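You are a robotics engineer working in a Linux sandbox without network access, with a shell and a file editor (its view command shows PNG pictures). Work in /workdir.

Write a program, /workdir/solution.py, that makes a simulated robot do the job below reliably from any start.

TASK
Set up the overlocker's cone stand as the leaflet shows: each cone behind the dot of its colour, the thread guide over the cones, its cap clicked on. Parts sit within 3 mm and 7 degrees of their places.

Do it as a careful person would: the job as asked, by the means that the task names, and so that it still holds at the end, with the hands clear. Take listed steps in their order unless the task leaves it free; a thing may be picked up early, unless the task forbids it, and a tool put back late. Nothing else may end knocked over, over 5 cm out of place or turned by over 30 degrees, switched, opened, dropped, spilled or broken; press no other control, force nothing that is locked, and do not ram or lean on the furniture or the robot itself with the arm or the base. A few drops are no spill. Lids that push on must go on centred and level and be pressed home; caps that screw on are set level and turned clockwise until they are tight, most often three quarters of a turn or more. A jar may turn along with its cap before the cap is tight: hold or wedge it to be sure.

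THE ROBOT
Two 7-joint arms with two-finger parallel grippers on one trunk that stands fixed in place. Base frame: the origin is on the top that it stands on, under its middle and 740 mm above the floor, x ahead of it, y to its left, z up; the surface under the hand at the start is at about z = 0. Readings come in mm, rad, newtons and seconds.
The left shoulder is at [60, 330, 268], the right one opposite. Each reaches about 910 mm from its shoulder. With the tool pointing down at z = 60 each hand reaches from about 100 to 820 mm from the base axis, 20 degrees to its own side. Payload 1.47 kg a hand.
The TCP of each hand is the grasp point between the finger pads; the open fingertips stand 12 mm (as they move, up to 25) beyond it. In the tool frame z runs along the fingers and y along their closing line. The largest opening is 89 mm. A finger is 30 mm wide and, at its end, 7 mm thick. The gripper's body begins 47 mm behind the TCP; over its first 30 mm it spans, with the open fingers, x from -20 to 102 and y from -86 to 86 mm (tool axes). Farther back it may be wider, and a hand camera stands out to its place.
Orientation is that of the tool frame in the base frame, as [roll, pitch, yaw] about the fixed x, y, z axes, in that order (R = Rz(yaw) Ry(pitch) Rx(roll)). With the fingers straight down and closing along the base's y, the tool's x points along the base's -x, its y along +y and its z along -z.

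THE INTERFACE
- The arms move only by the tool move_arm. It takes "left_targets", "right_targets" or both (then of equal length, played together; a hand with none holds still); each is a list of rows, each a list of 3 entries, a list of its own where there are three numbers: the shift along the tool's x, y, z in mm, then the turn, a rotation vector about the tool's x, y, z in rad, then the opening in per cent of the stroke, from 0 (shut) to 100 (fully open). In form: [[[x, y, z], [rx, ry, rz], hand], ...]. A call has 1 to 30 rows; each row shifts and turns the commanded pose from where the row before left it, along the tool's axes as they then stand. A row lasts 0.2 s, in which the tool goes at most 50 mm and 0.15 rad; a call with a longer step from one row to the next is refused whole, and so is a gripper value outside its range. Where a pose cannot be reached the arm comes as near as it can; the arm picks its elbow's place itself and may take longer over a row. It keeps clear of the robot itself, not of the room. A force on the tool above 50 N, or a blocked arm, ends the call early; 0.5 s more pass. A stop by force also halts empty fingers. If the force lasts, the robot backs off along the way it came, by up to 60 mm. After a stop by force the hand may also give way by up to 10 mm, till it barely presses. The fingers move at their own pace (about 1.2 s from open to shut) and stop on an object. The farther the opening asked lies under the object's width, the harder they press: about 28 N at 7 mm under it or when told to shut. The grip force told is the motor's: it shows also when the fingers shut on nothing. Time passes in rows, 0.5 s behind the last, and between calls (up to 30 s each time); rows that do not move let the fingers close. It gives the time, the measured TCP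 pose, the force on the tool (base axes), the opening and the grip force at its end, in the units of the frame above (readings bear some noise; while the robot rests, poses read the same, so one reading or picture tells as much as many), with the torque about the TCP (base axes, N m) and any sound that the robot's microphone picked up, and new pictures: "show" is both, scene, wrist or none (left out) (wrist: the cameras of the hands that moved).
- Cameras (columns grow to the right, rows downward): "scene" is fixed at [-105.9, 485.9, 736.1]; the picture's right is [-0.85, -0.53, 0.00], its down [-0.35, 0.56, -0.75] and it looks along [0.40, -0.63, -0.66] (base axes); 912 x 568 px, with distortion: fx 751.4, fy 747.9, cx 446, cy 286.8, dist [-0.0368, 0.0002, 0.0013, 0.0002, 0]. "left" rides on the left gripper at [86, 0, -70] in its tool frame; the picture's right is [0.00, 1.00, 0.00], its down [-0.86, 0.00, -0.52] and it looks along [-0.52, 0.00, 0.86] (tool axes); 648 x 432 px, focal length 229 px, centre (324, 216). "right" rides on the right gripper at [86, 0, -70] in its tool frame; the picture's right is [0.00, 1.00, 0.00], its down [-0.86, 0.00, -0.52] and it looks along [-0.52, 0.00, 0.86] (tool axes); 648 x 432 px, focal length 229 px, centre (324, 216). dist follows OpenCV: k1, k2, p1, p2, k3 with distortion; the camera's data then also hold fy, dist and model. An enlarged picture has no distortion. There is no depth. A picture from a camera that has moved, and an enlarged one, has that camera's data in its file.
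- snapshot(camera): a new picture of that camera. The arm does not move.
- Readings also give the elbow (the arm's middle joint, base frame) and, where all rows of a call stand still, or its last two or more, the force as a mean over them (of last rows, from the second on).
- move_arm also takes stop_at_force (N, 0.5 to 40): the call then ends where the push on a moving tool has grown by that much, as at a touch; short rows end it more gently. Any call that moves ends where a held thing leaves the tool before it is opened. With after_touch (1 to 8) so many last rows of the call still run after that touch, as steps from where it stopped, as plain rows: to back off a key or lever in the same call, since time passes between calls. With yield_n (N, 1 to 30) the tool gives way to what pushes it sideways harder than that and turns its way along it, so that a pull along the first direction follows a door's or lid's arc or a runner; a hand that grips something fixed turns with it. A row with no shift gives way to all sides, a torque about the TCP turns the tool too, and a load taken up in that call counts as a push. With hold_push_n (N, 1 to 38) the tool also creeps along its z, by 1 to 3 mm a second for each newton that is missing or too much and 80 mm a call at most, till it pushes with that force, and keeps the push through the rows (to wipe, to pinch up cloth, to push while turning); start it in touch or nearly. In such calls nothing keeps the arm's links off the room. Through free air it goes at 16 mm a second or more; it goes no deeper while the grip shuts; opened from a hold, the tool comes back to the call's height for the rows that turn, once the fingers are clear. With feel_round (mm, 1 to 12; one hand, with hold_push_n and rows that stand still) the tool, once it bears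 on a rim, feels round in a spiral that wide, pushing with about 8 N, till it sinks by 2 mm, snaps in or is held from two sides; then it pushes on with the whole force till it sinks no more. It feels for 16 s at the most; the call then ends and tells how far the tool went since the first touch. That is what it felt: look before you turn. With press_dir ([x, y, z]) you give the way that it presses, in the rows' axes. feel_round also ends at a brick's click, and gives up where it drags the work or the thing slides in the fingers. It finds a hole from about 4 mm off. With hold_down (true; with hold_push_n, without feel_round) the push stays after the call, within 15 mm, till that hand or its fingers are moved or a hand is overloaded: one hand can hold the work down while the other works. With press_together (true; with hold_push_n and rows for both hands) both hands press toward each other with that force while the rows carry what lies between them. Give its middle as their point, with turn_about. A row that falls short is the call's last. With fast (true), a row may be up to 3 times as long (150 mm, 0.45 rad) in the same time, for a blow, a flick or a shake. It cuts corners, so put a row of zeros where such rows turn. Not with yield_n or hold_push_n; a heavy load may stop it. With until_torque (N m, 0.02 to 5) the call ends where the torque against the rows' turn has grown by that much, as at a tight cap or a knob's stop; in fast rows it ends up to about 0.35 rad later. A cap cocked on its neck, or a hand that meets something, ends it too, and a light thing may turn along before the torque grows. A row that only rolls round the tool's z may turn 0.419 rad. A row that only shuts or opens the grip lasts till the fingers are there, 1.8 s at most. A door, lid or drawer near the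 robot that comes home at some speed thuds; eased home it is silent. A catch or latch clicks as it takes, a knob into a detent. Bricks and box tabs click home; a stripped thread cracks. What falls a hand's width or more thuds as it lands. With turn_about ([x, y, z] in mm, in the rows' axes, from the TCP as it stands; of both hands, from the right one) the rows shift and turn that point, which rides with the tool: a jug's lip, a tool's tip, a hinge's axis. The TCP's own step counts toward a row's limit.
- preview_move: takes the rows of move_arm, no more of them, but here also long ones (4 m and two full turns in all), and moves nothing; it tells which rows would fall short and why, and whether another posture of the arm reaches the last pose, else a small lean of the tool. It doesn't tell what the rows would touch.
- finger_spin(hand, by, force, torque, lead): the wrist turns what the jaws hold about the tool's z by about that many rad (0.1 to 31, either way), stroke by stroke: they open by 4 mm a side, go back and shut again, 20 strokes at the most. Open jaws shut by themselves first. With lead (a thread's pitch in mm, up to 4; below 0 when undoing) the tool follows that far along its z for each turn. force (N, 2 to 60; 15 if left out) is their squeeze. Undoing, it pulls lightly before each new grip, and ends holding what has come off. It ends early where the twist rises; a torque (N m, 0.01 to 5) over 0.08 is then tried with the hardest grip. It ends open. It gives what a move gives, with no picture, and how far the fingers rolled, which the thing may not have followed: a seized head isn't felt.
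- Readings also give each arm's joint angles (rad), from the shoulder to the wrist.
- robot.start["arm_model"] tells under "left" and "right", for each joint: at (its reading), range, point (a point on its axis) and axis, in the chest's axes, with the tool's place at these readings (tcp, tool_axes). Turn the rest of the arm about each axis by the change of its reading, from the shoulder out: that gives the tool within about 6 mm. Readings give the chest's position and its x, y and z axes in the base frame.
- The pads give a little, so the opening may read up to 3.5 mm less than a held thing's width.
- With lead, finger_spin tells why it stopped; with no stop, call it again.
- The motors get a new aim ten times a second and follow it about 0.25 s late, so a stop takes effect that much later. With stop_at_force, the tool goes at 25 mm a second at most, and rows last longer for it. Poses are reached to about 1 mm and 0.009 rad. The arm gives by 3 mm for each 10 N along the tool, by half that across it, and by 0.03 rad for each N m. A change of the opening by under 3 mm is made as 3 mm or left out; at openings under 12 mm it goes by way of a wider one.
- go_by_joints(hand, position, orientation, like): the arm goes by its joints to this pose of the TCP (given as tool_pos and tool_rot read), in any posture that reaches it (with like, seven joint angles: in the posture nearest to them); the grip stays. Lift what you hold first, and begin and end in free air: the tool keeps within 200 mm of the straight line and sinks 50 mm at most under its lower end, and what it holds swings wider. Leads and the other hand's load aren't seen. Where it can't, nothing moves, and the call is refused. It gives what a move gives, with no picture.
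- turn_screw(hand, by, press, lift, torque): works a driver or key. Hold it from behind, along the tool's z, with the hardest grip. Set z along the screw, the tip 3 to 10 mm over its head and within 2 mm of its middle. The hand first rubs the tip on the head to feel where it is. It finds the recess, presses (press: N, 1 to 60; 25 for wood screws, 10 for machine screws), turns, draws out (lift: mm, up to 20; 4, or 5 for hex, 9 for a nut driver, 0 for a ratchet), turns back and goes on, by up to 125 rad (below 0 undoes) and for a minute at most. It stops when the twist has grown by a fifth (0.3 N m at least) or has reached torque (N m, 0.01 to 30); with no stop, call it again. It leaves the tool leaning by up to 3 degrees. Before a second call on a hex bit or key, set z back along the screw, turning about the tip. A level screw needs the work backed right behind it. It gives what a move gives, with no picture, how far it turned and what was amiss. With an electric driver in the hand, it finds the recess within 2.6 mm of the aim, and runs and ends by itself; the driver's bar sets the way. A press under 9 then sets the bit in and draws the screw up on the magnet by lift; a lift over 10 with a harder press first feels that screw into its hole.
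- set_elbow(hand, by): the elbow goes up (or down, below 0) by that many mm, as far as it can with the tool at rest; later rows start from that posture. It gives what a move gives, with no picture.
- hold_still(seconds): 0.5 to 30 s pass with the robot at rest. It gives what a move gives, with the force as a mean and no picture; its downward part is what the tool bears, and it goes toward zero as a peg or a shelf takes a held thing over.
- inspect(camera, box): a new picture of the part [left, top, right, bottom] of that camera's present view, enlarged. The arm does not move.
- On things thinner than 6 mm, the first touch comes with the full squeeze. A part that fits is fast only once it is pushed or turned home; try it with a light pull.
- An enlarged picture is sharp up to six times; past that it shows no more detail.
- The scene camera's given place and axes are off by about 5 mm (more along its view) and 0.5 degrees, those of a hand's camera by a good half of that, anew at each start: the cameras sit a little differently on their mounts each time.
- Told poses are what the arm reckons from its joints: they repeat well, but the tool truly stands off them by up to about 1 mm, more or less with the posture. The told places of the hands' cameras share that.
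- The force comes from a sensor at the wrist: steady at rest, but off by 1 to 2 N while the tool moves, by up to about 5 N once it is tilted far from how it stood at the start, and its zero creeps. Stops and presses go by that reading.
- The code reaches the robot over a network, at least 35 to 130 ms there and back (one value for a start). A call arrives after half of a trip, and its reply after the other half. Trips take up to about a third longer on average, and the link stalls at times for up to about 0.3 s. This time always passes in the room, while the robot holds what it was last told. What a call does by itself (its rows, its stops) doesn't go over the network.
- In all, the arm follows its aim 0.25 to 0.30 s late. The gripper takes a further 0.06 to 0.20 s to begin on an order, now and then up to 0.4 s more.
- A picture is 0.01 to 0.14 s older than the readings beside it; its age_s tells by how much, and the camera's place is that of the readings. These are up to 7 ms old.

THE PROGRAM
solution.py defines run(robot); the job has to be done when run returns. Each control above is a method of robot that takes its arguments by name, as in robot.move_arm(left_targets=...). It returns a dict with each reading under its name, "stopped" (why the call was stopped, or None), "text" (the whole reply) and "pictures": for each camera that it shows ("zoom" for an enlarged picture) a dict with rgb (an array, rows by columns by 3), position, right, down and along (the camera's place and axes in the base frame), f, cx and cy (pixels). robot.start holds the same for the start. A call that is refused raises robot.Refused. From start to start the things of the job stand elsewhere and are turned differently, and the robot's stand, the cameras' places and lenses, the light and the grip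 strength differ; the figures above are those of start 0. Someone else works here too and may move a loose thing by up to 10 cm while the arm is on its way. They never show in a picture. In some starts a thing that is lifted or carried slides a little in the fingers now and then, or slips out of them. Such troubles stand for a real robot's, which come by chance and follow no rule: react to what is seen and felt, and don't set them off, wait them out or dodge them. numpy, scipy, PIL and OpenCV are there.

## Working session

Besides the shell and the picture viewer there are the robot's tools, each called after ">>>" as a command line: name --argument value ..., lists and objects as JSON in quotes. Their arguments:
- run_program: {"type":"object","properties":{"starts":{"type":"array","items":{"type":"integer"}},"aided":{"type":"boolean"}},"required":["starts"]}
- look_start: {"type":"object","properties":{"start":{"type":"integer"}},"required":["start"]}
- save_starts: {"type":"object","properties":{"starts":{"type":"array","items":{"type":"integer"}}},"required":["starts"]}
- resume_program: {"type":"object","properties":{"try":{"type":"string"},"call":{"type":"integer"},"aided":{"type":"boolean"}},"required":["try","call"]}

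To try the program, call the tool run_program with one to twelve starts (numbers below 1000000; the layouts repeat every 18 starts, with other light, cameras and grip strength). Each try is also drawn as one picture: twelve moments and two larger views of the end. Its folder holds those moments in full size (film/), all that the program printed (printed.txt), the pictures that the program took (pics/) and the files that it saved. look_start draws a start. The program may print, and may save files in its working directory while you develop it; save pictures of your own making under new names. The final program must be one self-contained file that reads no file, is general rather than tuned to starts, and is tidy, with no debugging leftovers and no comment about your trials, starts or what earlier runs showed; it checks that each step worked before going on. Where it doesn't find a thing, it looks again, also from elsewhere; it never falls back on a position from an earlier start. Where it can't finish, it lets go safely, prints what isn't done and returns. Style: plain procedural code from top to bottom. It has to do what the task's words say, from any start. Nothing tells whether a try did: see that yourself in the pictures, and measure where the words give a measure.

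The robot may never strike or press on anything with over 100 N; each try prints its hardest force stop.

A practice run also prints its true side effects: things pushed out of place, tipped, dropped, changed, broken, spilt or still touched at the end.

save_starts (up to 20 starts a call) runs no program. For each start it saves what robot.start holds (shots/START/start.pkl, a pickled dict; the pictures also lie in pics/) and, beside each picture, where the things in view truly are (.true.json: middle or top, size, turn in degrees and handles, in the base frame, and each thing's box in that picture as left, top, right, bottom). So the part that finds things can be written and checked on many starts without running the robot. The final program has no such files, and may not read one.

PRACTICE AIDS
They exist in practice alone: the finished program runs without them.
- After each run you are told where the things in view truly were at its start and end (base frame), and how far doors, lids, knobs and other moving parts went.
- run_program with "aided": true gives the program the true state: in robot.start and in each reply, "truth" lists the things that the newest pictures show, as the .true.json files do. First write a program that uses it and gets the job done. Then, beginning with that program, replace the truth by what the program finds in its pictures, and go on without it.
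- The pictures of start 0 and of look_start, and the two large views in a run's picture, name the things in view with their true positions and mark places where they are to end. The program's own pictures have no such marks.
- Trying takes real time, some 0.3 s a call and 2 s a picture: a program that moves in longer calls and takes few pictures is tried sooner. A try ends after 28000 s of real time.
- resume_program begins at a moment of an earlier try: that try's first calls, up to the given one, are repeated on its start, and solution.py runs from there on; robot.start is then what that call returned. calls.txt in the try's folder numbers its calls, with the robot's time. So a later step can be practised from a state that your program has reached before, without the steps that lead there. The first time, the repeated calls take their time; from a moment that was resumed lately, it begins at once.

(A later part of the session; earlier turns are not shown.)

```bash
cd /workdir; cat src/a_parts.py src/b_motion.py
```

```text
"""Sets up the overlocker's cone stand in the order of its leaflet.

Every part goes through the same round: find it with a hand camera, measure it from close by,
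take it, measure it in the fingers, measure its seat, ease it in by feel, and look at the result.
Lengths are in mm and angles in rad. A pose is a 4 x 4 matrix in the base frame; a part's own
frame has its origin in the middle of its foot and z along its axis.
"""
from itertools import permutations, product
from types import SimpleNamespace

import cv2
import numpy as np
from scipy.optimize import least_squares
from scipy.spatial import ConvexHull, KDTree
from scipy.spatial.transform import Rotation


class Mishap(Exception):
    """A move or a check went wrong; the step is taken up again from a fresh look."""


# ---------------------------------------------------------------- poses

def shift(x=0.0, y=0.0, z=0.0):
    pose = np.eye(4)
    pose[:3, 3] = x, y, z
    return pose


def turn(x=0.0, y=0.0, z=0.0):
    pose = np.eye(4)
    pose[:3, :3] = cv2.Rodrigues(np.array([x, y, z], float))[0]
    return pose


def inverse(pose):
    return np.linalg.inv(pose)


def moved(pose, points):
    return np.asarray(points, float) @ pose[:3, :3].T + pose[:3, 3]


def unit(vector):
    return vector / (np.linalg.norm(vector, axis=-1, keepdims=True) + 1e-9)


def wrapped(angle):
    return (angle + np.pi) % (2 * np.pi) - np.pi


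def apart(one, other):
    """The level distance between two poses."""
    return np.linalg.norm(one[:2, 3] - other[:2, 3])


def lean(pose):
    return np.arccos(np.clip(pose[2, 2], -1, 1))


def heading(pose):
    return np.arctan2(-pose[0, 1], pose[1, 1])


# ---------------------------------------------------------------- the parts

def disc(radius, z, x=0.0, y=0.0):
    angles = np.linspace(0, 2 * np.pi, 40, endpoint=False)
    return np.c_[x + radius * np.cos(angles), y + radius * np.sin(angles), np.full(40, z)]


def oblong(length, width, z, x=0.0, y=0.0):
    corners = np.array([[1, 1], [-1, 1], [-1, -1], [1, -1]]) * [length / 2, width / 2] + [x, y]
    return np.c_[corners, np.full(4, z)]


def turned(*profile):
    """A convex round body from (radius, height) pairs."""
    return [disc(radius, z) for radius, z in profile]


def block(length, width, bottom, top, x=0.0, y=0.0):
    return [oblong(length, width, bottom, x, y), oblong(length, width, top, x, y)]


PLATE = 22.0                                # thickness of the stand's base plate
SLOTS = (-114.0, -38.0, 38.0, 114.0)        # the pins' places along the plate
DOT = -40.0                                 # from a pin to its coloured dot
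SOCKET = 50.0                               # from the row of pins to the mast
RACK = (-78.0, -26.0, 26.0, 78.0)           # the pins' places along their rack
REST = 12.0                                 # the height of the rests that the guide comes on
DOUBTFUL = 0.45                             # a fit that scores less may be a shadow or a stain
COLOURS = ('red', 'blue', 'green', 'yellow')

# Each shape is a list of convex bodies from the bottom up, each with the edges on its end faces.
SHAPES = {
    'column': [(turned((46, 0), (46, 300)), [])],
    'mat': [(block(278, 858, 0, 9), [oblong(278, 858, 9)])],
    'plate': [(block(86, 304, 0, PLATE, -7),
               [oblong(86, 304, PLATE, -7)] + [disc(radius, PLATE, x, y) for radius, x in ((4.3, 0), (7, DOT))
                                               for y in SLOTS]),
              (block(32, 36, 0, 40, 52), [oblong(32, 36, 40, 52), oblong(14.6, 14.6, 40, SOCKET)])],
    'rack': [(block(30, 200, 0, 21), [oblong(30, 200, 21)] + [disc(4.4, 21, 0, y) for y in RACK])],
    'low block': [(block(28, 28, 0, 24), [oblong(28, 28, 24)])],
    'tall block': [(block(28, 28, 0, 30), [oblong(28, 28, 30)])],
    'rests': [(block(36, 10, 0, REST, x, y), []) for x, y in ((0, 0), (-50, 84), (-50, -84))],
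    'pin': [(turned((2.8, 0), (3.95, 1.8), (3.95, 98.2), (2.8, 100)), [disc(2.8, 0), disc(2.8, 100)])],
    'felt': [(turned((26, 0), (26.9, 1), (26.9, 9), (26, 10)), [disc(26, 10), disc(5.9, 10)])],
    'holder': [(turned((21, 0), (16.9, 33.6), (13, 38)), [disc(21, 0), disc(6.5, 0), disc(13, 38), disc(4.45, 38)])],
    'cone': [(turned((26.4, 0), (28.9, 15.5), (20.8, 97.4), (17.4, 102)), []),
             (turned((12.9, 102), (11.75, 112)), [disc(11.75, 112), disc(8.6, 112)])],
    'thick mast': [([oblong(11.2, 11.2, 0)] + block(13.8, 13.8, 3, 136), []),
                   (block(17.5, 17.5, 136, 165), [oblong(17.5, 17.5, 165), oblong(10.6, 10.6, 165)])],
    'thin mast': [([oblong(7.2, 7.2, 0)] + block(9.8, 9.8, 3, 86), []),
                  (block(17.7, 17.7, 86, 89), [oblong(17.7, 17.7, 89)]),
                  (block(9.8, 9.8, 89, 101.5), [oblong(9.8, 9.8, 101.5)]),
                  (turned((4, 101.5), (4, 111.4), (2.9, 114)), [disc(2.9, 114)])],
    'guide': [(block(14, 248, 0, 10, -SOCKET), [oblong(14, 248, z, -SOCKET) for z in (0, 10)]),
              (block(32, 14, 0, 10, -27), []),
              (block(22, 22, 0, 14), [oblong(size, size, z) for size in (22, 10.4) for z in (0, 14)])],
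    'cap': [(turned((11.8, 0), (11.8, 17.5), (9.9, 20)), [disc(11.8, 0), disc(5.6, 0), disc(11.8, 17.5), disc(9.9, 20)])],
}

# How a part is handled. height: its length; sides: in how many ways it fits (0 if it is round);
# tips: where on it the fingertips go; width: what it measures there; waist and girth: the same when it
# is found lying; widest: the most that a good grip reads; wide or narrow, and squeeze: the openings
# before and in the grip; depth: how far it slides from the mouth of its seat to the bottom; short: how
# far above the bottom it is let go; gaps: from how high over the mouth it is lined up.
HANDLING = {
    'pin': SimpleNamespace(height=100, sides=0, tips=56, width=8, waist=30, girth=8, widest=11,
                           wide=30, narrow=15, squeeze=0, depth=18, short=0, gaps=[30]),
    'felt': SimpleNamespace(height=10, sides=0, tips=0.5, width=50, waist=0.5, girth=50, widest=56,
                            wide=68, narrow=60, squeeze=49, depth=82, short=16, gaps=[55]),
    'holder': SimpleNamespace(height=38, sides=0, tips=14, width=38, waist=8, girth=38, widest=45,
                              wide=56, narrow=48, squeeze=0, depth=72, short=0, gaps=[50]),
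    'cone': SimpleNamespace(height=112, sides=0, tips=76, width=46, waist=52, girth=49, widest=56,
                            wide=66, narrow=57, squeeze=0, depth=72, short=0, gaps=[85]),
    'thick mast': SimpleNamespace(height=165, sides=4, tips=137, width=18, waist=78, girth=14, widest=20.5,
                                  wide=40, narrow=24, squeeze=0, depth=31.7, short=0, gaps=[60, 15]),
    'thin mast': SimpleNamespace(height=114, sides=4, tips=92, width=10, waist=33, girth=14, widest=12.5,
                                 wide=32, narrow=18, squeeze=0, depth=27, short=0, gaps=[45, 9]),
    'guide': SimpleNamespace(height=14, sides=1, tips=2, width=22, waist=2, girth=22, widest=25,
                             wide=44, narrow=28, squeeze=0, depth=25, short=0, gaps=[45]),
    'cap': SimpleNamespace(height=20, sides=0, tips=5, width=24, waist=2, girth=23, widest=27,
                           wide=42, narrow=30, squeeze=0, depth=11, short=0, gaps=[35]),
    'fingertips': SimpleNamespace(sides=0, width=0, wide=0, narrow=0),
}
STANDS_ALONE = ('felt', 'holder', 'cone', 'guide', 'cap')
COMES_IN = {'pin': 'rack', 'thick mast': 'tall block', 'thin mast': 'low block', 'guide': 'rests'}
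RESTS_ON = {'pin': 'plate', 'felt': 'pin', 'holder': 'pin', 'cone': 'plate',
            'thick mast': 'plate', 'thin mast': 'thick mast', 'guide': 'thin mast', 'cap': 'thin mast'}
FOOT = {'pin': 4, 'felt': 18, 'holder': 28, 'cone': 32,         # how high over the foot of what it rests on
        'thick mast': 8.3, 'thin mast': 138, 'guide': 89, 'cap': 103}
SAG = np.array([-6, 0, 0, 0, -0.1, 0])      # how the guide's weight leans it within the play of the masts


def thing(kind, pose, colour=None, score=0.0):
    return SimpleNamespace(kind=kind, pose=pose, colour=colour, score=score)


def middle(item):
    """The middle of a thing's main body."""
    return moved(item.pose, MIDDLES[item.kind])


def end_for_end(item):
    return item.pose @ shift(z=HANDLING[item.kind].height) @ turn(x=np.pi)


def forget(job, item):
    job.things = [other for other in job.things if other is not item]


def like_things(job):
    """The loose parts of the kind that is wanted now."""
    return [item for item in job.things if (item.kind, item.colour) == job.wanted]


def seat_of(job, kind, slot):
    """Where a part's foot belongs."""
    if RESTS_ON[kind] != 'plate':
        return job.fitted[RESTS_ON[kind], slot].pose @ shift(z=FOOT[kind])
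    return job.plate.pose @ (shift(SOCKET, 0, FOOT[kind]) if kind == 'thick mast' else shift(0, SLOTS[slot], FOOT[kind]))


def along_edges(ring, spacing):
    """Points along a closed line, at most about `spacing` from each other."""
    sides = np.roll(ring, -1, axis=0) - ring
    counts = np.ceil(np.linalg.norm(sides, axis=1) / spacing).astype(int)
    side = np.repeat(np.arange(len(ring)), counts)
    share = (np.arange(len(side)) - (np.cumsum(counts) - counts)[side]) / counts[side]
    return ring[side] + share[:, None] * sides[side]


def skin(kind):
    """Points all over a shape's sides and wide round ends, for keeping clear of it."""
    points = []
    for rings, _ in SHAPES[kind]:
        points += [ring[::4] * [0.55, 0.55, 1] for ring in (rings[0], rings[-1]) if len(ring) > 4 and ring[0, 0] > 20]
        for low, high in zip(rings, rings[1:]):
            for ring in np.linspace(low, high, 2 + int((high[0, 2] - low[0, 2]) / 12)):
                points.append(along_edges(ring, 8) if len(ring) == 4 else ring[::2])
    return np.vstack(points)


SKINS = {kind: skin(kind) for kind in SHAPES}
CORNERS = {kind: np.vstack([ring for rings, _ in shape for ring in rings]) for kind, shape in SHAPES.items()}
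MIDDLES = {kind: (shape[0][0][0] + shape[0][0][-1]).mean(axis=0) / 2 for kind, shape in SHAPES.items()}


# ---------------------------------------------------------------- moving the arms

SHOULDERS = {'left': np.array([60.0, 330.0, 268.0]), 'right': np.array([60.0, -330.0, 268.0])}
FEET = {'left': (60.0, 330.0), 'right': (60.0, -330.0), 'trunk': (0.0, 0.0)}
COLUMNS = [thing('column', shift(*foot)) for foot in FEET.values()]
OUTWARD = {'left': 1, 'right': -1}
OTHER = {'left': 'right', 'right': 'left'}
UPPER_ARM, FOREARM, WRIST_OFFSET, HAND_LENGTH = 297.7, 351.2, 76.0, 247.0
STROKE = 89.2
BULGES = np.array([[90, 0, -80], [0, 65, -40], [0, -65, -40], [-37, 0, -110]])      # camera, knuckles, back
DOWN = turn(y=np.pi)                        # fingers straight down, closing along the base's y


def fingertips(opening):
    """How far the fingertips stand beyond the TCP."""
    return np.sqrt(55 ** 2 - (opening / 2 - 8.2) ** 2) - 30


def bearing(hand, pose):
    return np.arctan2(pose[1, 3] - SHOULDERS[hand][1], pose[0, 3] - SHOULDERS[hand][0])


def radius(hand, pose):
    return np.linalg.norm(pose[:2, 3] - SHOULDERS[hand][:2])


def around(hand, angle, distance, z, twist):
    """A downward tool pose given about the arm's own axis; twist 0 has the camera on the inside."""
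    return shift(*SHOULDERS[hand][:2], z) @ turn(z=angle) @ shift(distance) @ turn(z=twist) @ DOWN


def posture(hand, tool, flipped):
    """The arm with its elbow up at this tool pose, or None if it is too near a limit there.

    With the wrist flipped over, the hand gets close to the arm's own base but less far out.
    """
    if np.linalg.norm(moved(tool, BULGES)[:, :2] - FEET[hand], axis=1).min() < 97:
        return None
    axis = tool[:3, 2]
    back = tool[:3, 3] - HAND_LENGTH * axis - SHOULDERS[hand]
    forearm = unit(back * [1, 1, 0])
    for _ in range(5):
        wrist = back + (1 if flipped else -1) * WRIST_OFFSET * unit(forearm - forearm @ axis * axis)
        span = np.linalg.norm(wrist)
        if not 172 < span < 632:
            return None
        q1 = np.arctan2(wrist[1], wrist[0])
        q2 = (np.arctan2(np.hypot(*wrist[:2]), wrist[2]) - 0.1773
              - np.arccos((UPPER_ARM ** 2 + span ** 2 - FOREARM ** 2) / (2 * UPPER_ARM * span)))
        q4 = np.arccos((span ** 2 - UPPER_ARM ** 2 - FOREARM ** 2) / (2 * UPPER_ARM * FOREARM)) + 0.4
        frame = (turn(z=q1) @ turn(y=q2 + q4))[:3, :3]
        forearm = frame[:, 2]
    rest = frame.T @ tool[:3, :3] * [-1, -1, 1]
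    mirror = -OUTWARD[hand]
    q5 = mirror * np.arctan2(rest[1, 2], rest[0, 2])
    q6 = np.arccos(np.clip(rest[2, 2], -1, 1))
    q7 = mirror * np.arctan2(rest[2, 1], -rest[2, 0])
    if flipped:
        if not -1.2 < q5 < 0.25 or q6 > 1.6:
            return None
        q5, q6, q7 = min(q5 + np.pi, 2.85), -q6, wrapped(q7 + np.pi)
    if abs(q7) > (2.75 if flipped else 2.85) or abs(q5) > 2.85 or not 0.15 < abs(q6) < 2.6 or abs(q1) > 2.6:
        return None
    return SimpleNamespace(angles=[mirror * q1, q2, 0, q4, q5, q6, q7], span=span,
                           wrist=wrist + SHOULDERS[hand], forearm=forearm)


def tool_pose(job, hand):
    pose = shift(*job.now[hand + '_tool_pos'])
    pose[:3, :3] = Rotation.from_euler('xyz', job.now[hand + '_tool_rot']).as_matrix()
    return pose


def command(job, hand, control, /, **arguments):
    """Runs one control that moves an arm, and returns why it stopped early ('' if it did not)."""
    job.now = control(**arguments)
    stopped = job.now['stopped'] or ''
    job.heard += ' ' + str(job.now.get('heard', ''))
    job.aim[hand] = tool_pose(job, hand)
    if 'left the tool' in stopped and job.held:
        raise Mishap('it slipped out of the fingers')
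    if 'out of reach' in job.now['text']:
        raise Mishap(f'the {hand} arm fell short')
    return stopped


def rows_to(job, hand, goal, step):
    """Equal rows that lead straight from the commanded pose to the goal."""
    start = job.aim[hand]
    way = start[:3, :3].T @ (goal[:3, 3] - start[:3, 3])
    spin = Rotation.from_matrix(start[:3, :3].T @ goal[:3, :3]).as_rotvec()
    count = 1 + int(max(np.linalg.norm(way) / step, np.linalg.norm(spin) / 0.14))
    return [[(turn(*spin * i / count)[:3, :3].T @ way / count).tolist(), (spin / count).tolist(),
             min(100.0, job.opening[hand] / STROKE * 100)] for i in range(count)]


def line(job, hand, goal, step=None, touch=None):
    """Moves straight to the goal, briskly only upward. With `touch` (N) it ends at a contact, and then returns True."""
    start = job.aim[hand]
    rows = rows_to(job, hand, goal, step or (45 if goal[2, 3] > start[2, 3] + 10 else 20))
    guard = {'stop_at_force': touch} if touch else {}
    for first in range(0, len(rows), 30):
        stopped = command(job, hand, job.robot.move_arm, **{hand + '_targets': rows[first:first + 30]}, **guard)
        if stopped and not touch:
            raise Mishap('the hand met something on its way')
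        if stopped:
            if "row's line" in stopped:
                way = unit(goal[:3, 3] - start[:3, 3])
                reached = start[:3, 3] + way * ((job.aim[hand][:3, 3] - start[:3, 3]) @ way)
                job.aim[hand] = shift(*reached - goal[:3, 3]) @ goal
            return True
    if np.linalg.norm(job.aim[hand][:3, 3] - goal[:3, 3]) < 2.5:
        job.aim[hand] = goal
    return False


def in_reach(job, hand, goal):
    rows = rows_to(job, hand, goal, 45)
    return 'every row is in reach' in job.robot.preview_move(**{hand + '_targets': rows})['text']


def set_fingers(job, hand, opening):
    aim = job.aim[hand]
    job.opening[hand] = opening
    for _ in range(2):
        stopped = command(job, hand, job.robot.move_arm, **{hand + '_targets': rows_to(job, hand, job.aim[hand], 1)})
        if 'left the tool' not in stopped:
            break
    job.aim[hand] = aim


def press(job, hand, seat, force, seconds=1.2, **options):
    """Pushes down along a seat's axis."""
    rows = rows_to(job, hand, job.aim[hand], 1) * round(seconds / 0.2)
    way = -seat[:3, 2] @ job.aim[hand][:3, :3]
    if way[2] < 0.98:
        options['press_dir'] = way.tolist()
    command(job, hand, job.robot.move_arm, **{hand + '_targets': rows}, hold_push_n=force, **options)


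def arc(hand, start, goal, flipped, count):
    """Poses on the way round the arm's own axis, with the wrist rolling through its free range."""
    ends = []
    for pose in (start, goal):
        twist = heading(pose) - bearing(hand, pose)
        place = [bearing(hand, pose), radius(hand, pose), pose[2, 3], wrapped(twist) if flipped else twist % (2 * np.pi)]
        slant = inverse(around(hand, *place)) @ pose
        ends.append(np.r_[place, Rotation.from_matrix(slant[:3, :3]).as_rotvec()])
    return [around(hand, *place[:4]) @ turn(*place[4:]) for place in np.linspace(*ends, count + 1)[1:]]


def by_joints(job, hand, goal, flipped):
    """Goes to a pose by the joints, which also puts the elbow back up. Returns False if it cannot."""
    arm = posture(hand, goal, flipped)
    if arm is None:
        return False
    try:
        stopped = command(job, hand, job.robot.go_by_joints, hand=hand, position=goal[:3, 3].tolist(),
                          orientation=Rotation.from_matrix(goal[:3, :3]).as_euler('xyz').tolist(),
                          like=[float(angle) for angle in arm.angles])
    except job.robot.Refused:
        return False
    if stopped:
        raise Mishap('the arm met something on its way')
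    job.aim[hand] = goal
    return True


def leaning(hand, pose):
    """The pose leant sideways, which takes a flipped wrist off its limit."""
    angle = bearing(hand, pose)
    place = shift(*pose[:3, 3])
    return place @ turn(*0.2 * OUTWARD[hand] * np.array([np.cos(angle), np.sin(angle), 0])) @ inverse(place) @ pose


def swing(job, hand, goal, flipped):
    """Goes to a pose through free air: by the joints, or else in short legs, some of them by rows."""
    legs = 1 + int(abs(bearing(hand, goal) - bearing(hand, job.aim[hand])) / 1.4)
    if all(by_joints(job, hand, pose, flipped) for pose in arc(hand, job.aim[hand], goal, flipped, legs)):
        return
    way = arc(hand, job.aim[hand], goal, flipped, 3)
    if flipped and is_flipped(job, hand):
        way = [leaning(hand, pose) for pose in [job.aim[hand]] + way] + [goal]
    for pose in way:
        if not by_joints(job, hand, pose, flipped):
            if flipped == is_flipped(job, hand) and in_reach(job, hand, pose):
                line(job, hand, pose)
            elif pose is way[-1]:
                raise Mishap(f'the {hand} arm cannot go there')


def is_flipped(job, hand):
    return job.now[hand + '_joint angles'][5] < 0


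def raised(job, tool, hang=25.0):
    """The tool lifted till what hangs under it passes over everything."""
    return shift(z=job.tallest + 55 + hang - tool[2, 3]) @ tool


def rise(job, hand, hang=25.0):
    """Lifts the hand straight up, or aslant where the arm cannot."""
    high = raised(job, job.aim[hand], hang)
    if high[2, 3] > job.aim[hand][2, 3] + 5:
        outward = unit(high[:2, 3] - FEET[hand])
        goals = (shift(*size * outward) @ high for size in (0, 25, -25, 80, -80))
        line(job, hand, next((goal for goal in goals if in_reach(job, hand, goal)), high))


def sideways(job, hand):
    """The nearer of the two twists that suit the wrist both ways round."""
    twist = wrapped(heading(job.aim[hand]) - bearing(hand, job.aim[hand]))
    return np.pi / 2 if twist > 0 else -np.pi / 2


def park(job, hand):
    swing(job, hand, around(hand, 1.3 * OUTWARD[hand], 450, 330, sideways(job, hand)), is_flipped(job, hand))


def travel(job, hand, goal, flipped):
    """Brings a raised hand to another raised pose, after the other arm has made way."""
    for other in job.at_work - {hand}:
        park(job, other)
    job.at_work = {hand}
    if flipped != is_flipped(job, hand):
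        open_air = around(hand, np.clip(bearing(hand, goal), -0.7, 0.7), 330, 370, sideways(job, hand))
        swing(job, hand, open_air, not flipped)
        swing(job, hand, open_air, flipped)
    swing(job, hand, goal, flipped)
```

```bash
cd /workdir; cat src/c3_look.py src/d_plan.py
```

```text
# ---------------------------------------------------------------- looking

REACH = (-150, -1000), (800, 1000)          # the corners of the area that is searched
OVERVIEW = {'right': (-1.25, -0.35, 0.55), 'left': (-0.75, 0.15)}       # bearings to look from
PARTS = ([('cone', colour, 1) for colour in COLOURS]
         + [(kind, None, count) for kind, count in (('holder', 4), ('guide', 1), ('felt', 4), ('thick mast', 1),
                                                    ('thin mast', 1), ('pin', 4), ('cap', 1))])


def look(job, hand):
    return view_of(job, hand, job.robot.snapshot(camera=hand))


def look_thoroughly(job, hand):
    """A picture, and enlargements of the part of it that lies ahead of the fingers."""
    boxes = [[30, 20, 354, 236], [294, 20, 618, 236]]
    return [look(job, hand)] + [view_of(job, hand, job.robot.inspect(camera=hand, box=box)) for box in boxes]


def look_closely(job, hand, points, margin):
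    """An enlarged picture of these points, with a margin in mm around them."""
    wide = job.lenses[hand]
    wide.camera = tool_pose(job, hand) @ wide.on_tool @ job.mounts[hand]
    pixels, scale = project(wide, points)
    low, high = (pixels - margin * scale[:, None]).min(axis=0), (pixels + margin * scale[:, None]).max(axis=0)
    frame = np.array(wide.rgb.shape[1::-1])
    half = frame / 2 * np.clip(((high - low) / frame).max(), 1 / 6, 1)
    centre = np.clip((low + high) / 2, half, frame - half)
    box = [int(edge) for edge in (*(centre - half), *(centre + half))]
    return view_of(job, hand, job.robot.inspect(camera=hand, box=box))


def head(item):
    """Points on as much of a part as a close look takes in."""
    points = SKINS[item.kind]
    top = [0, 0, HANDLING[item.kind].height]
    reach = 62 if item.kind == 'guide' else 70 if 'mast' in item.kind and lean(item.pose) < 0.5 else 999
    return moved(item.pose, points[np.linalg.norm(points - top, axis=1) < reach])


def overview(job, variant):
    """Pictures of the whole table from high up; each variant takes them from other places."""
    views = []
    for hand, angles in OVERVIEW.items():
        for angle in angles:
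            twist = np.pi + (0, 1.3, -1.3)[variant % 3]
            pose = around(hand, angle + 0.2 * (variant % 2), 380, max(340, job.tallest + 90), twist)
            job.opening[hand] = STROKE
            travel(job, hand, pose, False)
            set_fingers(job, hand, STROKE)
            views += look_thoroughly(job, hand) if variant else [look(job, hand)]
    return views


def round_the_plate(job, hand):
    """Pictures of the plate from two heights and from all sides."""
    spot = min((job.plate.pose @ shift(0, y) for y in (-76, -38, 0, 38, 76)), key=lambda pose: abs(radius(hand, pose) - 400))
    views = []
    for z, twist in ((240, 0.6), (190, 0.6), (190, 2.2), (240, np.pi), (190, -2.2), (190, -0.6), (240, -1.5)):
        pose = around(hand, bearing(hand, spot), radius(hand, spot), spot[2, 3] + z, twist)
        if posture(hand, pose, False):
            travel(job, hand, pose, False)
            views.append(look(job, hand))
    line(job, hand, shift(z=60) @ job.aim[hand])
    return views


def measure_mat(job, views):
    """Finds the mat anew, now that the plate and the cameras are known."""
    job.built = [job.plate]
    job.mat.pose = (hunches(job, views, ground_grid(job, *REACH), 'mat', 'olive', 0, 1) + [job.mat.pose])[0]
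    fit(views, job.mat, job.built, job.mat.pose, (3, 3, 0.1, 0, 0, 0.01), (20, 20, 0))
    job.built = [job.mat, job.plate]


def table_in(job, views):
    """The outline of the table top: the patch of its colour that lies round the mat."""
    grid = ground_grid(job, *REACH)
    on_mat = cv2.dilate((grid[..., 2] > 0).astype(np.uint8), np.ones((21, 21)))
    wood = on_mat | (votes(job, views, grid, 'table', [0]) > 0.6)
    _, patches = cv2.connectedComponents(cv2.erode(wood, np.ones((7, 7))))
    top = np.vstack([grid[patches == patches[grid[..., 2] > 0].max()],
                     moved(job.mat.pose, CORNERS['mat'] * [1.6, 1.2, 0])])
    return cv2.convexHull(top[:, :2].astype(np.float32))


def leaflet_in(job, views):
    """Points on the leaflet: the sheet that leans away behind the mat. It is placed by the paper's near edge."""
    x, y = np.meshgrid(np.arange(215, 345, CELL), np.arange(-420, 420, CELL))
    grid = moved(job.plate.pose, np.dstack([x, y, np.zeros_like(x)])) * [1, 1, 0]
    paper = cv2.blur(votes(job, views, grid, 'white', [0]), (3, 3)) > 0.5
    rows = np.flatnonzero(paper.any(axis=1))
    if len(rows) < 20:
        return np.zeros((0, 3))
    near, along = x[rows, paper[rows].argmax(axis=1)], y[rows, 0]
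    slant = max(np.linspace(-0.15, 0.15, 31), key=lambda slant: np.sum(
        np.abs(near - slant * along - np.median(near - slant * along)) < 4))
    ahead = near - slant * along
    ends = along[np.abs(ahead - np.median(ahead)) < 8][[0, -1]]
    up, side = np.reshape(np.meshgrid(np.arange(0, 260, 16), np.arange(ends[0] - 4, ends[1] + 12, 12)), (2, -1))
    return moved(job.plate.pose, np.c_[np.median(ahead) + slant * side + 0.5 * up, side, up]) - [0, 0, job.plate.pose[2, 3]]


def dots_in(job, views):
    """The colours of the plate's dots, in the order of the pins."""
    hues = {'red': (1, 0.17), 'blue': (-0.3, 0.9), 'green': (-0.9, -0.4), 'yellow': (0.17, -1)}
    seen = []
    for y in SLOTS:
        points = moved(job.plate.pose, disc(3, PLATE, DOT, y)[::5])
        seen.append(sum((sample(log_colours(view.rgb) - job.whites[view.hand], project(view, points)[0][None])
                         [0, in_sight(view, points, []), :2]).sum(axis=0) for view in views))
    return max(permutations(COLOURS), key=lambda order: sum(unit(hue) @ hues[name] for hue, name in zip(seen, order)))


def take_note(job, views, low, high):
    """Brings the list of loose parts up to date with these pictures, between two corners of the table."""
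    for item in job.things:
        inside = (middle(item)[:2] > low).all() and (middle(item)[:2] < high).all()
        if inside and TINT_OF.get(item.kind) != 'steel' and fill(job, views, item) < 0.4:
            forget(job, item)
    grid = ground_grid(job, low, high)
    for kind, colour, count in PARTS:
        is_wanted = job.wanted == (kind, colour)
        known = [item for item in job.things if not (is_wanted and is_doubtful(job, item))] + job.built
        missing = count - sum((item.kind, item.colour) == (kind, colour) for item in known)
        if missing > 0:
            job.things += find(job, views, grid, kind, colour, missing, homes(job, kind) + [job.seat] * is_wanted)
    take_stock(job)


def find_stands(job, views):
    """Finds the wooden stands that parts come in. The guide hides its rests, so they are found by way of it."""
    corners = moved(job.mat.pose, CORNERS['mat'])
    grid = ground_grid(job, corners.min(axis=0), corners.max(axis=0))
    for kind in ('rack', 'tall block', 'low block'):
        job.built += find(job, views, grid, kind)
    places = hunches(job, views, grid + [0, 0, REST], 'guide', 'white', 0, 3)
    job.built += [thing('rests', shift(z=-REST) @ guide.pose) for guide in find(job, views, grid, 'guide', places=places)]


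def get_bearings(job):
    """Finds the fixed things, calibrates both hand cameras on the plate, and finds the parts."""
    for hand in SHOULDERS:
        job.lenses[hand] = view_of(job, hand, job.robot.start)
        job.lenses[hand].on_tool = inverse(tool_pose(job, hand)) @ job.lenses[hand].camera
    views, job.table = [], np.float32(oblong(*np.ptp(REACH, axis=0), 0, *np.mean(REACH, axis=0))[:, :2])
    for variant in range(3):
        views += overview(job, variant)
        own = [view for view in views if view.hand == 'right']
        balance(job, 'right', own)
        job.built = []
        for kind in ('mat', 'plate'):
            job.built += find(job, own, ground_grid(job, *REACH), kind)
        if len(job.built) == 2:
            break
    else:
        raise Mishap('the mat and the base plate are not to be seen')
    job.mat, job.plate = job.built
    for hand in ('left', 'right'):
        views += round_the_plate(job, hand)
        own = [view for view in views if view.hand == hand]
        calibrate(job, hand, own)
        balance(job, hand, own)
    measure_mat(job, views)
    job.table, job.clutter, job.dots = table_in(job, views), leaflet_in(job, views), dots_in(job, views)
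    job.wall = job.table[..., 0].max()
    find_stands(job, views)
    take_note(job, views, *REACH)


def survey(job, variant):
    take_note(job, overview(job, variant), *REACH)


def look_around(job, hand):
    """Searches the table under the hand from three sides."""
    spot, views = job.aim[hand], []
    set_fingers(job, hand, STROKE)
    distance = np.clip(radius(hand, spot), 300, job.wall - 220)
    for twist in (sideways(job, hand), np.pi, -sideways(job, hand)):
        pose = around(hand, bearing(hand, spot), distance, max(260, job.tallest + 80), twist)
        travel(job, hand, pose, False)
        views += look_thoroughly(job, hand)
    take_note(job, views, spot[:2, 3] - 400, spot[:2, 3] + 400)


def look_again(job, plan):
    """Checks from above that the things around a part are as they were. Returns whether the part is."""
    spot = middle(plan.item)
    take_note(job, [look(job, plan.hand)], spot[:2] - 200, spot[:2] + 200)
    for item in job.things:
        if item.kind == plan.item.kind and np.linalg.norm(middle(item) - spot) < 10:
            item.pose, plan.item = plan.item.pose, item
            return True
    return False


def is_wrong_side_up(job, hand, view, guide):
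    """Whether a fallen guide is fitted with the wrong face up. Only the holes in its upper face have eyelets."""
    upright = lean(guide.pose) < np.pi / 2
    offsets = np.array(list(product(np.arange(-3, 3.1, 0.3), np.arange(-3, 3.1, 0.3), [0])))
    scores = []
    for y in SLOTS:
        rims = moved(guide.pose, disc(4.6, 10 * upright, -SOCKET, y)[:, None] + offsets)
        if in_sight(view, rims[:, len(offsets) // 2], beside(job, guide)).all():
            scores.append(np.median(rim_strength(look_closely(job, hand, rims[:, 0], 10), rims), axis=0).max())
    return bool(scores) and (np.mean(scores) > 0.3) != upright


def measure_loose(job, hand, item):
    """Measures a loose part from close by. Returns whether it is there; if not, it is forgotten."""
    forget(job, item)
    expected = thing(item.kind, item.pose)
    views = [look_closely(job, hand, head(item), 18)]
    is_astray = item.kind == 'guide' and not is_at_home(job, item)
    if is_astray:
        views.append(look(job, hand))
    lies_free = item.kind in STANDS_ALONE or lean(item.pose) > 0.9
    if is_rod(item):
        fit_rod(job, views, item)
    else:
        settle(job, views, item, 15, lies_free)
    if not lies_free:
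        item.score = fit(views, item, beside(job, item), item.pose @ shift(z=10), (0.5, 0.5, 0.2, 0.02, 0.02, 0.05))
    elif item.score < 0.62 and not is_rod(item):
        unsettle(job, views, item, expected.pose)
    if item.kind == 'cap' or item.kind in ('felt', 'holder') and item.score < 0.55:
        rethink(job, views, item)
    item.score *= credit(job, views, item)
    if lies_free and item.score < 0.55:
        grid = ground_grid(job, middle(expected)[:2] - 120, middle(expected)[:2] + 120)
        for other in find(job, views, grid, item.kind, item.colour):
            if other.score > item.score + 0.03:
                item.pose, item.score = other.pose, other.score
    if item.kind == 'cap' and is_reversed(views[0], item, expected.pose):
        item.pose = end_for_end(item)
    if is_astray and is_wrong_side_up(job, hand, views[1], item):
        item.pose = end_for_end(item)
        settle(job, views, item, 4, True, True)
    if item.score > 0.42:
        job.things.append(item)
    else:
        job.refuted.append(expected)
    take_stock(job)
    return item.score > 0.42


def measure_grip(job, plan, jolted=False):
    """Measures how the held part lies in the fingers, where it may have slid, or swung after a jolt."""
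    tool, kind = tool_pose(job, plan.hand), plan.item.kind
    squeezed = job.now[plan.hand + '_grip_width'] / 54 if kind == 'felt' else 1
    start, pads = tool @ np.diag([1, squeezed, 1, 1]) @ inverse(plan.grip), tool @ shift(z=15)
    held = thing(kind, start)
    views = [look_closely(job, plan.hand, head(held) if kind == 'guide' else moved(start, SKINS[kind]), 14)]
    in_line = plan.grip[2, 2] < -0.98
    held.score = fit(views, held, [], pads, (1, 0.3, 4, 0.004, 0.025, 0.004) if in_line else (3, 0.3, 3, 0.01, 0.08, 0.01),
                     (1.2 if in_line else 6, 0, 12))
    for angle in (0, 0.2, -0.2, 0.45, -0.45) if held.score < 0.55 and (jolted or not in_line) else ():
        trial = thing(kind, change_in(pads, (0, 0, 0, 0, angle, 0)) @ start)
        trial.score = fit(views, trial, [], pads, (3, 0.3, 3, 0.01, 0.1, 0.01), (18, 0, 14)) - 0.1
        held = max(held, trial, key=lambda option: option.score)
    if held.score > 0.36:
        plan.grip = plan.grip @ inverse(tool) @ start @ inverse(held.pose) @ tool


def fit_pin(job, views, pin, slot, others):
    """Fits a pin in the plate, where it can lean any way within the play of its hole."""
    pivot = seat_of(job, 'pin', slot) @ shift(z=10)
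    trials = [thing('pin', pivot @ turn(*tilt) @ shift(z=-10)) for tilt in [(0, 0, 0), *disc(0.04, 0)[::5]]]
    for trial in trials:
        trial.score = fit(views, trial, others, pivot, (0.4, 0.4, 0.1, 0.02, 0.02, 0))
    best = max(trials, key=lambda trial: trial.score - 0.3 * lean(trial.pose))
    pin.pose, pin.score = best.pose, best.score


def fit_guide(job, views, guide, others):
    """Fits the guide on its masts, which lean with it."""
    guide.score = fit(views, guide, others, guide.pose, (2, 2, 0.2, 0.015, 0.015, 0.01), (8, 8, 0))
    foot = seat_of(job, 'thick mast', 0)
    x, y, z = moved(inverse(foot), guide.pose[:3, 3])
    job.fitted['thin mast', 0].pose = foot @ turn(-y / z, x / z) @ shift(z=FOOT['thin mast'])


def measure_seat(job, plan, slot):
    """Measures what the held part is to go on, as its hand sees it from where it is."""
    hand, kind = plan.hand, plan.item.kind
    held = thing(kind, tool_pose(job, hand) @ inverse(plan.grip))
    seat = seat_of(job, kind, slot)
    mouth = moved(seat, disc(18, HANDLING[kind].depth))
    base = job.fitted.get((RESTS_ON[kind], slot))
    if RESTS_ON[kind] in ('plate', 'pin'):
        mark = disc(42, PLATE, -8, SLOTS[slot]) if kind == 'cone' else disc(4, PLATE, DOT, SLOTS[slot])
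        points = mouth if kind == 'thick mast' else np.vstack([mouth, moved(job.plate.pose, mark)])
        views = [look_closely(job, hand, points, 12)]
        before = job.plate.pose
        fit(views, job.plate, beside(job, job.plate) + [held], seat, (2, 2, 0.1, 0, 0, 0.002), (5, 5, 0))
        for item in job.fitted.values():
            item.pose = job.plate.pose @ inverse(before) @ item.pose
        if base:
            fit_pin(job, views, base, slot, beside(job, base) + [held])
< truncated lines 303-356 >
...=0).min(axis=1, initial=100)


def grips(kind, pose, askew):
    """Poses of the tool in a part's frame. The hand is in line with the part, or else askew."""
    handling, upright, upended = HANDLING[kind], lean(pose) < 0.9, lean(pose) > 2.3
    pinch = DOWN @ shift(z=-fingertips(handling.width))
    over = shift(z=handling.height) @ turn(x=np.pi)
    frames = [(over if upended else np.eye(4)) @ turn(z=yaw) for yaw in [0] + [np.pi] * (handling.sides == 1)]
    # The fingertips reach past the part's axis, but their corners stay off the ground both while it
    # lies and while it stands. A cap that has rolled up to the mat is taken from above the mat's edge.
    if not askew:
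        options = [(0, 0)] if upright else []
    elif upright:
        options = [(pitch, 9) for pitch in (0.3, 0.55, 0.8) if kind in STANDS_ALONE]
    elif kind == 'guide':
        options = [(0, 0)] + [(pitch, 9) for pitch in (0.3, 0.55, 0.78, 1.02, 1.12)]
    else:
        options = [(pitch, min(9, handling.girth / 2 - 1.2 - 15 * abs(np.cos(pitch))))
                   for pitch in (0.55, 0.8, 1.05, 1.3, 1.57, 1.85, 2.1)]
        options += {'cap': [(1.57, 1.8)], 'felt': [(1.05, 0)]}.get(kind, [])
    for pitch, beyond in options:
        height = max(0.5, handling.tips - 2 * pitch if upright else handling.waist) + 15 * np.sin(pitch)
        for sign, frame in product((1, -1) if pitch else (0,), frames):
            yield frame @ shift(-sign * beyond, 0, height) @ turn(y=sign * pitch) @ pinch
    # What is hemmed in can also be lifted out: the guide by its bar, a stubby part by its upturned foot or its two ends.
    if askew and kind == 'guide':
        for y, yaw in product((-95, -35, 35, 95), (np.pi / 2, -np.pi / 2)):
            yield frames[0] @ shift(-SOCKET, y, 1.5 + 4 * upended) @ turn(z=yaw) @ pinch
    elif askew and upended and kind in ('holder', 'cap'):
        yield shift(z=13) @ turn(x=np.pi) @ pinch
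    elif askew and not upright and kind in ('holder', 'cap'):
        for beyond in (7, -0.15 * handling.girth):
            yield shift(0, beyond, handling.height / 2) @ turn(x=np.pi / 2) @ pinch


def hang_of(grip):
    return max(25.0, np.linalg.norm(grip[:3, 3]))


def is_off_the_ground(job, tool, opening, tip):
    corners = moved(tool, np.vstack([oblong(30, 14, tip), oblong(30, opening + 15, tip - 0.5),
                                     oblong(143, 100, -45, 32.5), oblong(162, 110, -80, 23)]))
    return (corners[:, 2] > ground(job, corners, 2.5) - 0.5).all()


def stances(job, hand, kind, pose, grip, without=None, near=None):
    """The best way in each of the arm's two postures to hold a part that is at this pose.

    With `near`, only ways in which the tool is turned about like that pose count.
    """
    handling = HANDLING[kind]
    points, bases = obstacles(job, hand, pose, without)
    # What a part rests on, or an upright one sits round, stays between the fingers.
    x, y, z = moved(inverse(pose), points).T
    off_axis = np.hypot(x, y) - handling.width / 2
    between = off_axis < 6 if lean(pose) < 0.1 else (off_axis < 1) & (z < 5) & (lean(pose) < 0.9)
    around_it = np.vstack([points[~between], bases])
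    tall = points[points[:, 2] > 60]
    tip = fingertips(handling.width)
    # A round part that lies is taken with the closing line about level.
    first = np.arctan2(pose[2, 1], pose[2, 0]) if not handling.sides and abs(pose[2, 2]) < 0.8 else 0
    best = {}
    for spin in first + np.linspace(0, 2 * np.pi, handling.sides or 36, endpoint=False):
        tool = pose @ turn(z=spin) @ grip
        if tool[2, 2] > -0.4 or abs(tool[2, 1]) > 0.55 or near is not None and np.abs(tool - near)[:3, :3].max() > 0.45:
            continue
        arms = [(flipped, arm, high) for flipped in (False, True) if (arm := posture(hand, tool, flipped))
                and (high := posture(hand, raised(job, tool, hang_of(grip)), flipped))]
        way_down = [shift(z=z) @ tool for z in (0, 30, 60, 100, 150)[:1 if tool[2, 2] < -0.98 else 5]]
        for opening in (handling.wide, handling.narrow) if arms else ():
            gaps = np.min([hand_clearances(above, opening, tip, around_it) for above in way_down], axis=0)
            if gaps.min() > (4 if opening == handling.wide else 1) and is_off_the_ground(job, tool, opening, tip):
                break
        else:
            continue
        for flipped, arm, high in arms:
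            joints = arm.wrist - np.outer([0, 70, 140], arm.forearm)
            room = np.r_[gaps, np.linalg.norm(tall[:, None] - joints, axis=2).min(initial=arm.wrist[2]) - 55]
            roll = arm.angles[6]
            cost = (np.sum(12 / room) + 6 * (opening == handling.narrow) + flipped * (1 + 7 * (radius(hand, tool) > 280))
                    + (max(0, 270 - radius(OTHER[hand], tool)) / 20) ** 2
                    + (max(0, high.span - 560) / 20) ** 2 + (max(0, 200 - arm.span) / 12) ** 2
                    + (3 * max(0, abs(roll) - 2.2)) ** 2 + 0.2 * abs(roll - job.now[hand + '_joint angles'][6])
                    + 20 * (np.pi - lean(tool)) ** 2 + 40 * abs(tool[2, 1]) * (lean(pose) > 0.9))
            cost += 40 * sum((hand, flipped) == arm_barred and apart(tool, barred) < 25
                             and np.abs(tool - barred)[:3, :3].max() < 0.4 for arm_barred, barred in job.barred)
            has_room = room.min() > 1 and max(tool[0, 3], arm.wrist[0] - 50) < job.wall - 140
            if has_room and (flipped not in best or cost < best[flipped].cost):
                best[flipped] = SimpleNamespace(cost=cost, tool=tool, spin=spin, flipped=flipped, opening=opening)
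    return best


def stands_up(kind, grip):
    """Whether a part can be stood on the mat in this grip."""
    return kind in STANDS_ALONE and grip[2, 2] < -0.45


def clear_places(job, plan, rests, seat):
    """Poses that have room for a part, the handiest first: in its wooden stand, or on the mat in one of these rests."""
    kind, others = plan.item.kind, [(item, points) for item, points in job.skins if item is not plan.item]
    length, width, top = CORNERS['mat'].max(axis=0) - [38, 38, 0]
    spots = moved(job.mat.pose, [[x, y, top] for x in np.linspace(-length, length, 7) for y in np.linspace(-width, width, 25)])
    taken = KDTree(np.vstack([points[:, :2] for _, points in others]))
    detour = sum(np.linalg.norm(spots[:, :2] - pose[:2, 3], axis=1) for pose in (plan.item.pose, seat))
    spots = spots[np.argsort(detour / 20 - np.minimum(taken.query(spots[:, :2])[0], 70))]
    poses = [home for home in homes(job, kind)
             if kind in TOPS and job.tries < 5 and all(apart(home, item.pose) > 10 for item in job.things)]
    for pose in [shift(*spot) @ rest for spot in [*spots[:12], *spots[12::1 if kind == 'guide' else 3]] for rest in rests]:
        points = moved(pose, SKINS[kind][::3])
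        if taken.query(points[:, :2])[0].min() > 12 and np.ptp(ground(job, points)) < 1:
            poses.append(pose)
    for pose in poses:
        if put := stances(job, plan.hand, kind, pose, plan.grip, plan.item).get(plan.take.flipped):
            yield pose, put


def stays_upended(kind, grip):
    """Whether a part in this grip can only be put down again upside down."""
    return grip[2, 2] > (0.7 if kind == 'guide' else 0.98)


def rests_in(kind, grip):
    """The ways in which a part can be let go on the mat in this grip.

    It is a little tipped where the camera would touch down. A guide that was upside down is
    swung over till it falls on its right side.
    """
    if stands_up(kind, grip):
        rests = [resting(kind, 0 if kind == 'cone' or grip[2, 0] > -0.65 else 0.3)]
    elif stays_upended(kind, grip):
        rests = [resting(kind, np.pi)]
    elif kind == 'guide':
        rests = [shift(z=15) @ resting(kind, -1)]
    else:
        rests = [resting(kind, tip) for tip in RESTS[kind] if 1 < tip < 2 and kind != 'felt']
    return [turn(z=yaw) @ rest for rest in rests
            for yaw in np.arange(8 if kind == 'guide' or abs(rest[2, 2]) < 0.99 else 1) * np.pi / 4]


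def fallen(kind, pose):
    """Where a part that is let go in this pose comes to rest."""
    if kind == 'guide' and 0.9 < lean(pose) < 1.1:
        bar = moved(pose, MIDDLES[kind])
        return shift(*bar[:2], CORNERS['mat'][:, 2].max()) @ turn(z=heading(pose)) @ shift(SOCKET + 5)
    return pose


def stopover(job, plan, seat):
    """A clear place on the mat to set a part down, from where it can go on; None if there is none."""
    kind, skins, options = plan.item.kind, job.skins, []
    job.skins = [(item, points) for item, points in skins if item is not plan.item]
    for pose, put in clear_places(job, plan, rests_in(kind, plan.grip), seat):
        onward = plan_part(job, [thing(kind, fallen(kind, pose), score=1)], seat, plan.stops - 1)
        if onward:
            options.append((put.cost + onward.cost, pose))
        if len(options) * plan.stops ** 2 >= 4:
            break
    job.skins = skins
    return min(options, key=lambda option: option[0], default=(0, None))[1]


def ways(job, items, seat, askew):
    """All ways to take one of these like things, each with the stance at the seat if it gets there."""
    plans, puts = [], {}
    either_way = [(item, end_for_end(item)) for item in items if item.kind in ('pin', 'felt') and lean(item.pose) > 0.9]
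    for item, pose in [(item, item.pose) for item in items] + either_way:
        kind = item.kind
        for hand, grip in product(SHOULDERS, grips(kind, pose, askew)):
            for take in stances(job, hand, kind, pose, grip, item).values():
                key = hand, grip.tobytes()
                if key not in puts and not (askew and kind in STANDS_ALONE):
                    puts[key] = stances(job, hand, kind, seat @ shift(z=HANDLING[kind].short), grip, item)
                put = puts.get(key, {}).get(take.flipped)
                stops = 0 if put else 1 + (kind not in COMES_IN and not stands_up(kind, grip)) + stays_upended(kind, grip)
                cost = (take.cost + (put.cost if put else 70 * stops) + 6 * (job.at_work != {hand})
                        + 5 * (take.flipped != is_flipped(job, hand)) + 200 * max(0, DOUBTFUL - item.score))
                plans.append(SimpleNamespace(cost=cost, item=item, pose=pose, hand=hand, grip=grip, take=take, put=put,
                                             stops=stops))
    return plans


def plan_part(job, items, seat, stops=3):
    """The cheapest plan to bring one of these like things to the seat with at most so many stops, or None.

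    The wrist cannot turn over with a load. A thing that cannot be taken in a way that reaches the
    seat gets a plan with no `put` but a `stop`: a better place, where it is set down first.
    """
    plans = ways(job, items, seat, False)
    if not any(plan.cost < 60 for plan in plans) and (stops or items and items[0].kind not in STANDS_ALONE):
        plans += ways(job, items, seat, True)
    for plan in sorted((plan for plan in plans if plan.cost < 260), key=lambda plan: plan.cost):
        plan.stop = stopover(job, plan, seat) if 0 < plan.stops <= stops else None
        if plan.put or plan.stop is not None:
            return plan
    return None


def plan_clearing(job, items):
    """A plan to set aside a loose part that keeps the hands from these things; None if that would not help."""
    def gap(other):
        return min((np.linalg.norm(middle(item) - middle(other)) for item in items), default=np.inf)

    things = job.things
    near = sorted((other for other in things if other.kind in STANDS_ALONE and 0 < gap(other) < 150), key=gap)
    job.things = [other for other in things if all(other is not neighbour for neighbour in near)]
    take_stock(job)
    helps = near and plan_part(job, items, job.seat)
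    job.things = things
    take_stock(job)
    for other in near if helps else ():
        for plan in sorted(ways(job, [other], other.pose, False), key=lambda plan: plan.cost):
            for pose, _ in clear_places(job, plan, [np.eye(4)], other.pose):
                if gap(thing(other.kind, pose)) > 160:
                    plan.put, plan.stop = None, pose
                    return plan
    return None


def plan_drag(job, item):
    """How a corner of the shut fingertips in a hemmed-in felt's hole can draw it to where it can be taken, or None."""
    points, _ = obstacles(job, 'left', item.pose, item)
    under = (np.linalg.norm(points[:, :2] - middle(item)[:2], axis=1) < 25) & (points[:, 2] < middle(item)[2] + 6)
    higher = KDTree(points[points[:, 2] > points[under, 2].max(initial=item.pose[2, 3]) + 3, :2])
    pokes = [shift(z=HANDLING['felt'].height) @ turn(0.35 * side, pitch) @ DOWN
             @ shift(15 * np.sign(pitch), 6 * side, -fingertips(0)) for pitch in (0.35, -0.35, 0.55) for side in (1, -1)]
    starts = [(hand, stance) for hand in SHOULDERS for poke in pokes
              for stance in stances(job, hand, 'fingertips', item.pose, poke, item).values()]
    for way in np.vstack([disc(size, 0)[::5] for size in (30, 45, 65)]):
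        path = middle(item) + np.outer([0.3, 0.6, 1], way)
        options = [SimpleNamespace(cost=stance.cost, hand=hand, take=stance, way=way) for hand, stance in starts
                   if hand_clearances(shift(*way) @ stance.tool, 0, fingertips(0), points).min() > 3]
        goal = thing('felt', shift(*way) @ item.pose, score=1)
        if options and higher.query(path[:, :2])[0].min() > 26 and plan_part(job, [goal], job.seat):
            return min(options, key=lambda option: option.cost)
    return None


def plan_shove(job, item):
    """How the shut fingertips can push a fallen part into the open, or None. A felt on its edge is pushed over."""
    points, _ = obstacles(job, 'left', item.pose, item)
    own, others, is_felt = moved(item.pose, SKINS[item.kind]), KDTree(points), item.kind == 'felt'
    centre, options = middle(item), []
    for way in np.outer([1, -1], unit(item.pose[:3, 2] * [1, 1, 0])) if is_felt else disc(1, 0)[::2]:
        if room_at(job, centre + 60 * way) < 20 or ground(job, centre[None] + 30 * way) > own[:, 2].min() + 3:
            continue
        room = np.mean([min(30, others.query(own + size * way)[0].min()) for size in (10, 20, 30, 45)])
        behind = np.max((centre - own[np.abs(np.cross(own - centre, way)[:, 2]) < 16]) @ way) + 19
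        start = shift(*centre - behind * way + [0, 0, 22 if is_felt else 11])
        for hand, pitch in product(SHOULDERS, (0, 0.3, -0.3)):
            for stance in stances(job, hand, 'fingertips', start, turn(y=pitch) @ DOWN @ shift(z=-fingertips(0)), item).values():
                if all(hand_clearances(shift(*size * way) @ stance.tool, 0, fingertips(0), points).min() > 3
                       for size in (18, 36, 55)):
                    options.append(SimpleNamespace(cost=stance.cost - 3 * room, hand=hand, take=stance, way=55 * way))
    return min(options, key=lambda option: option.cost, default=None)
```

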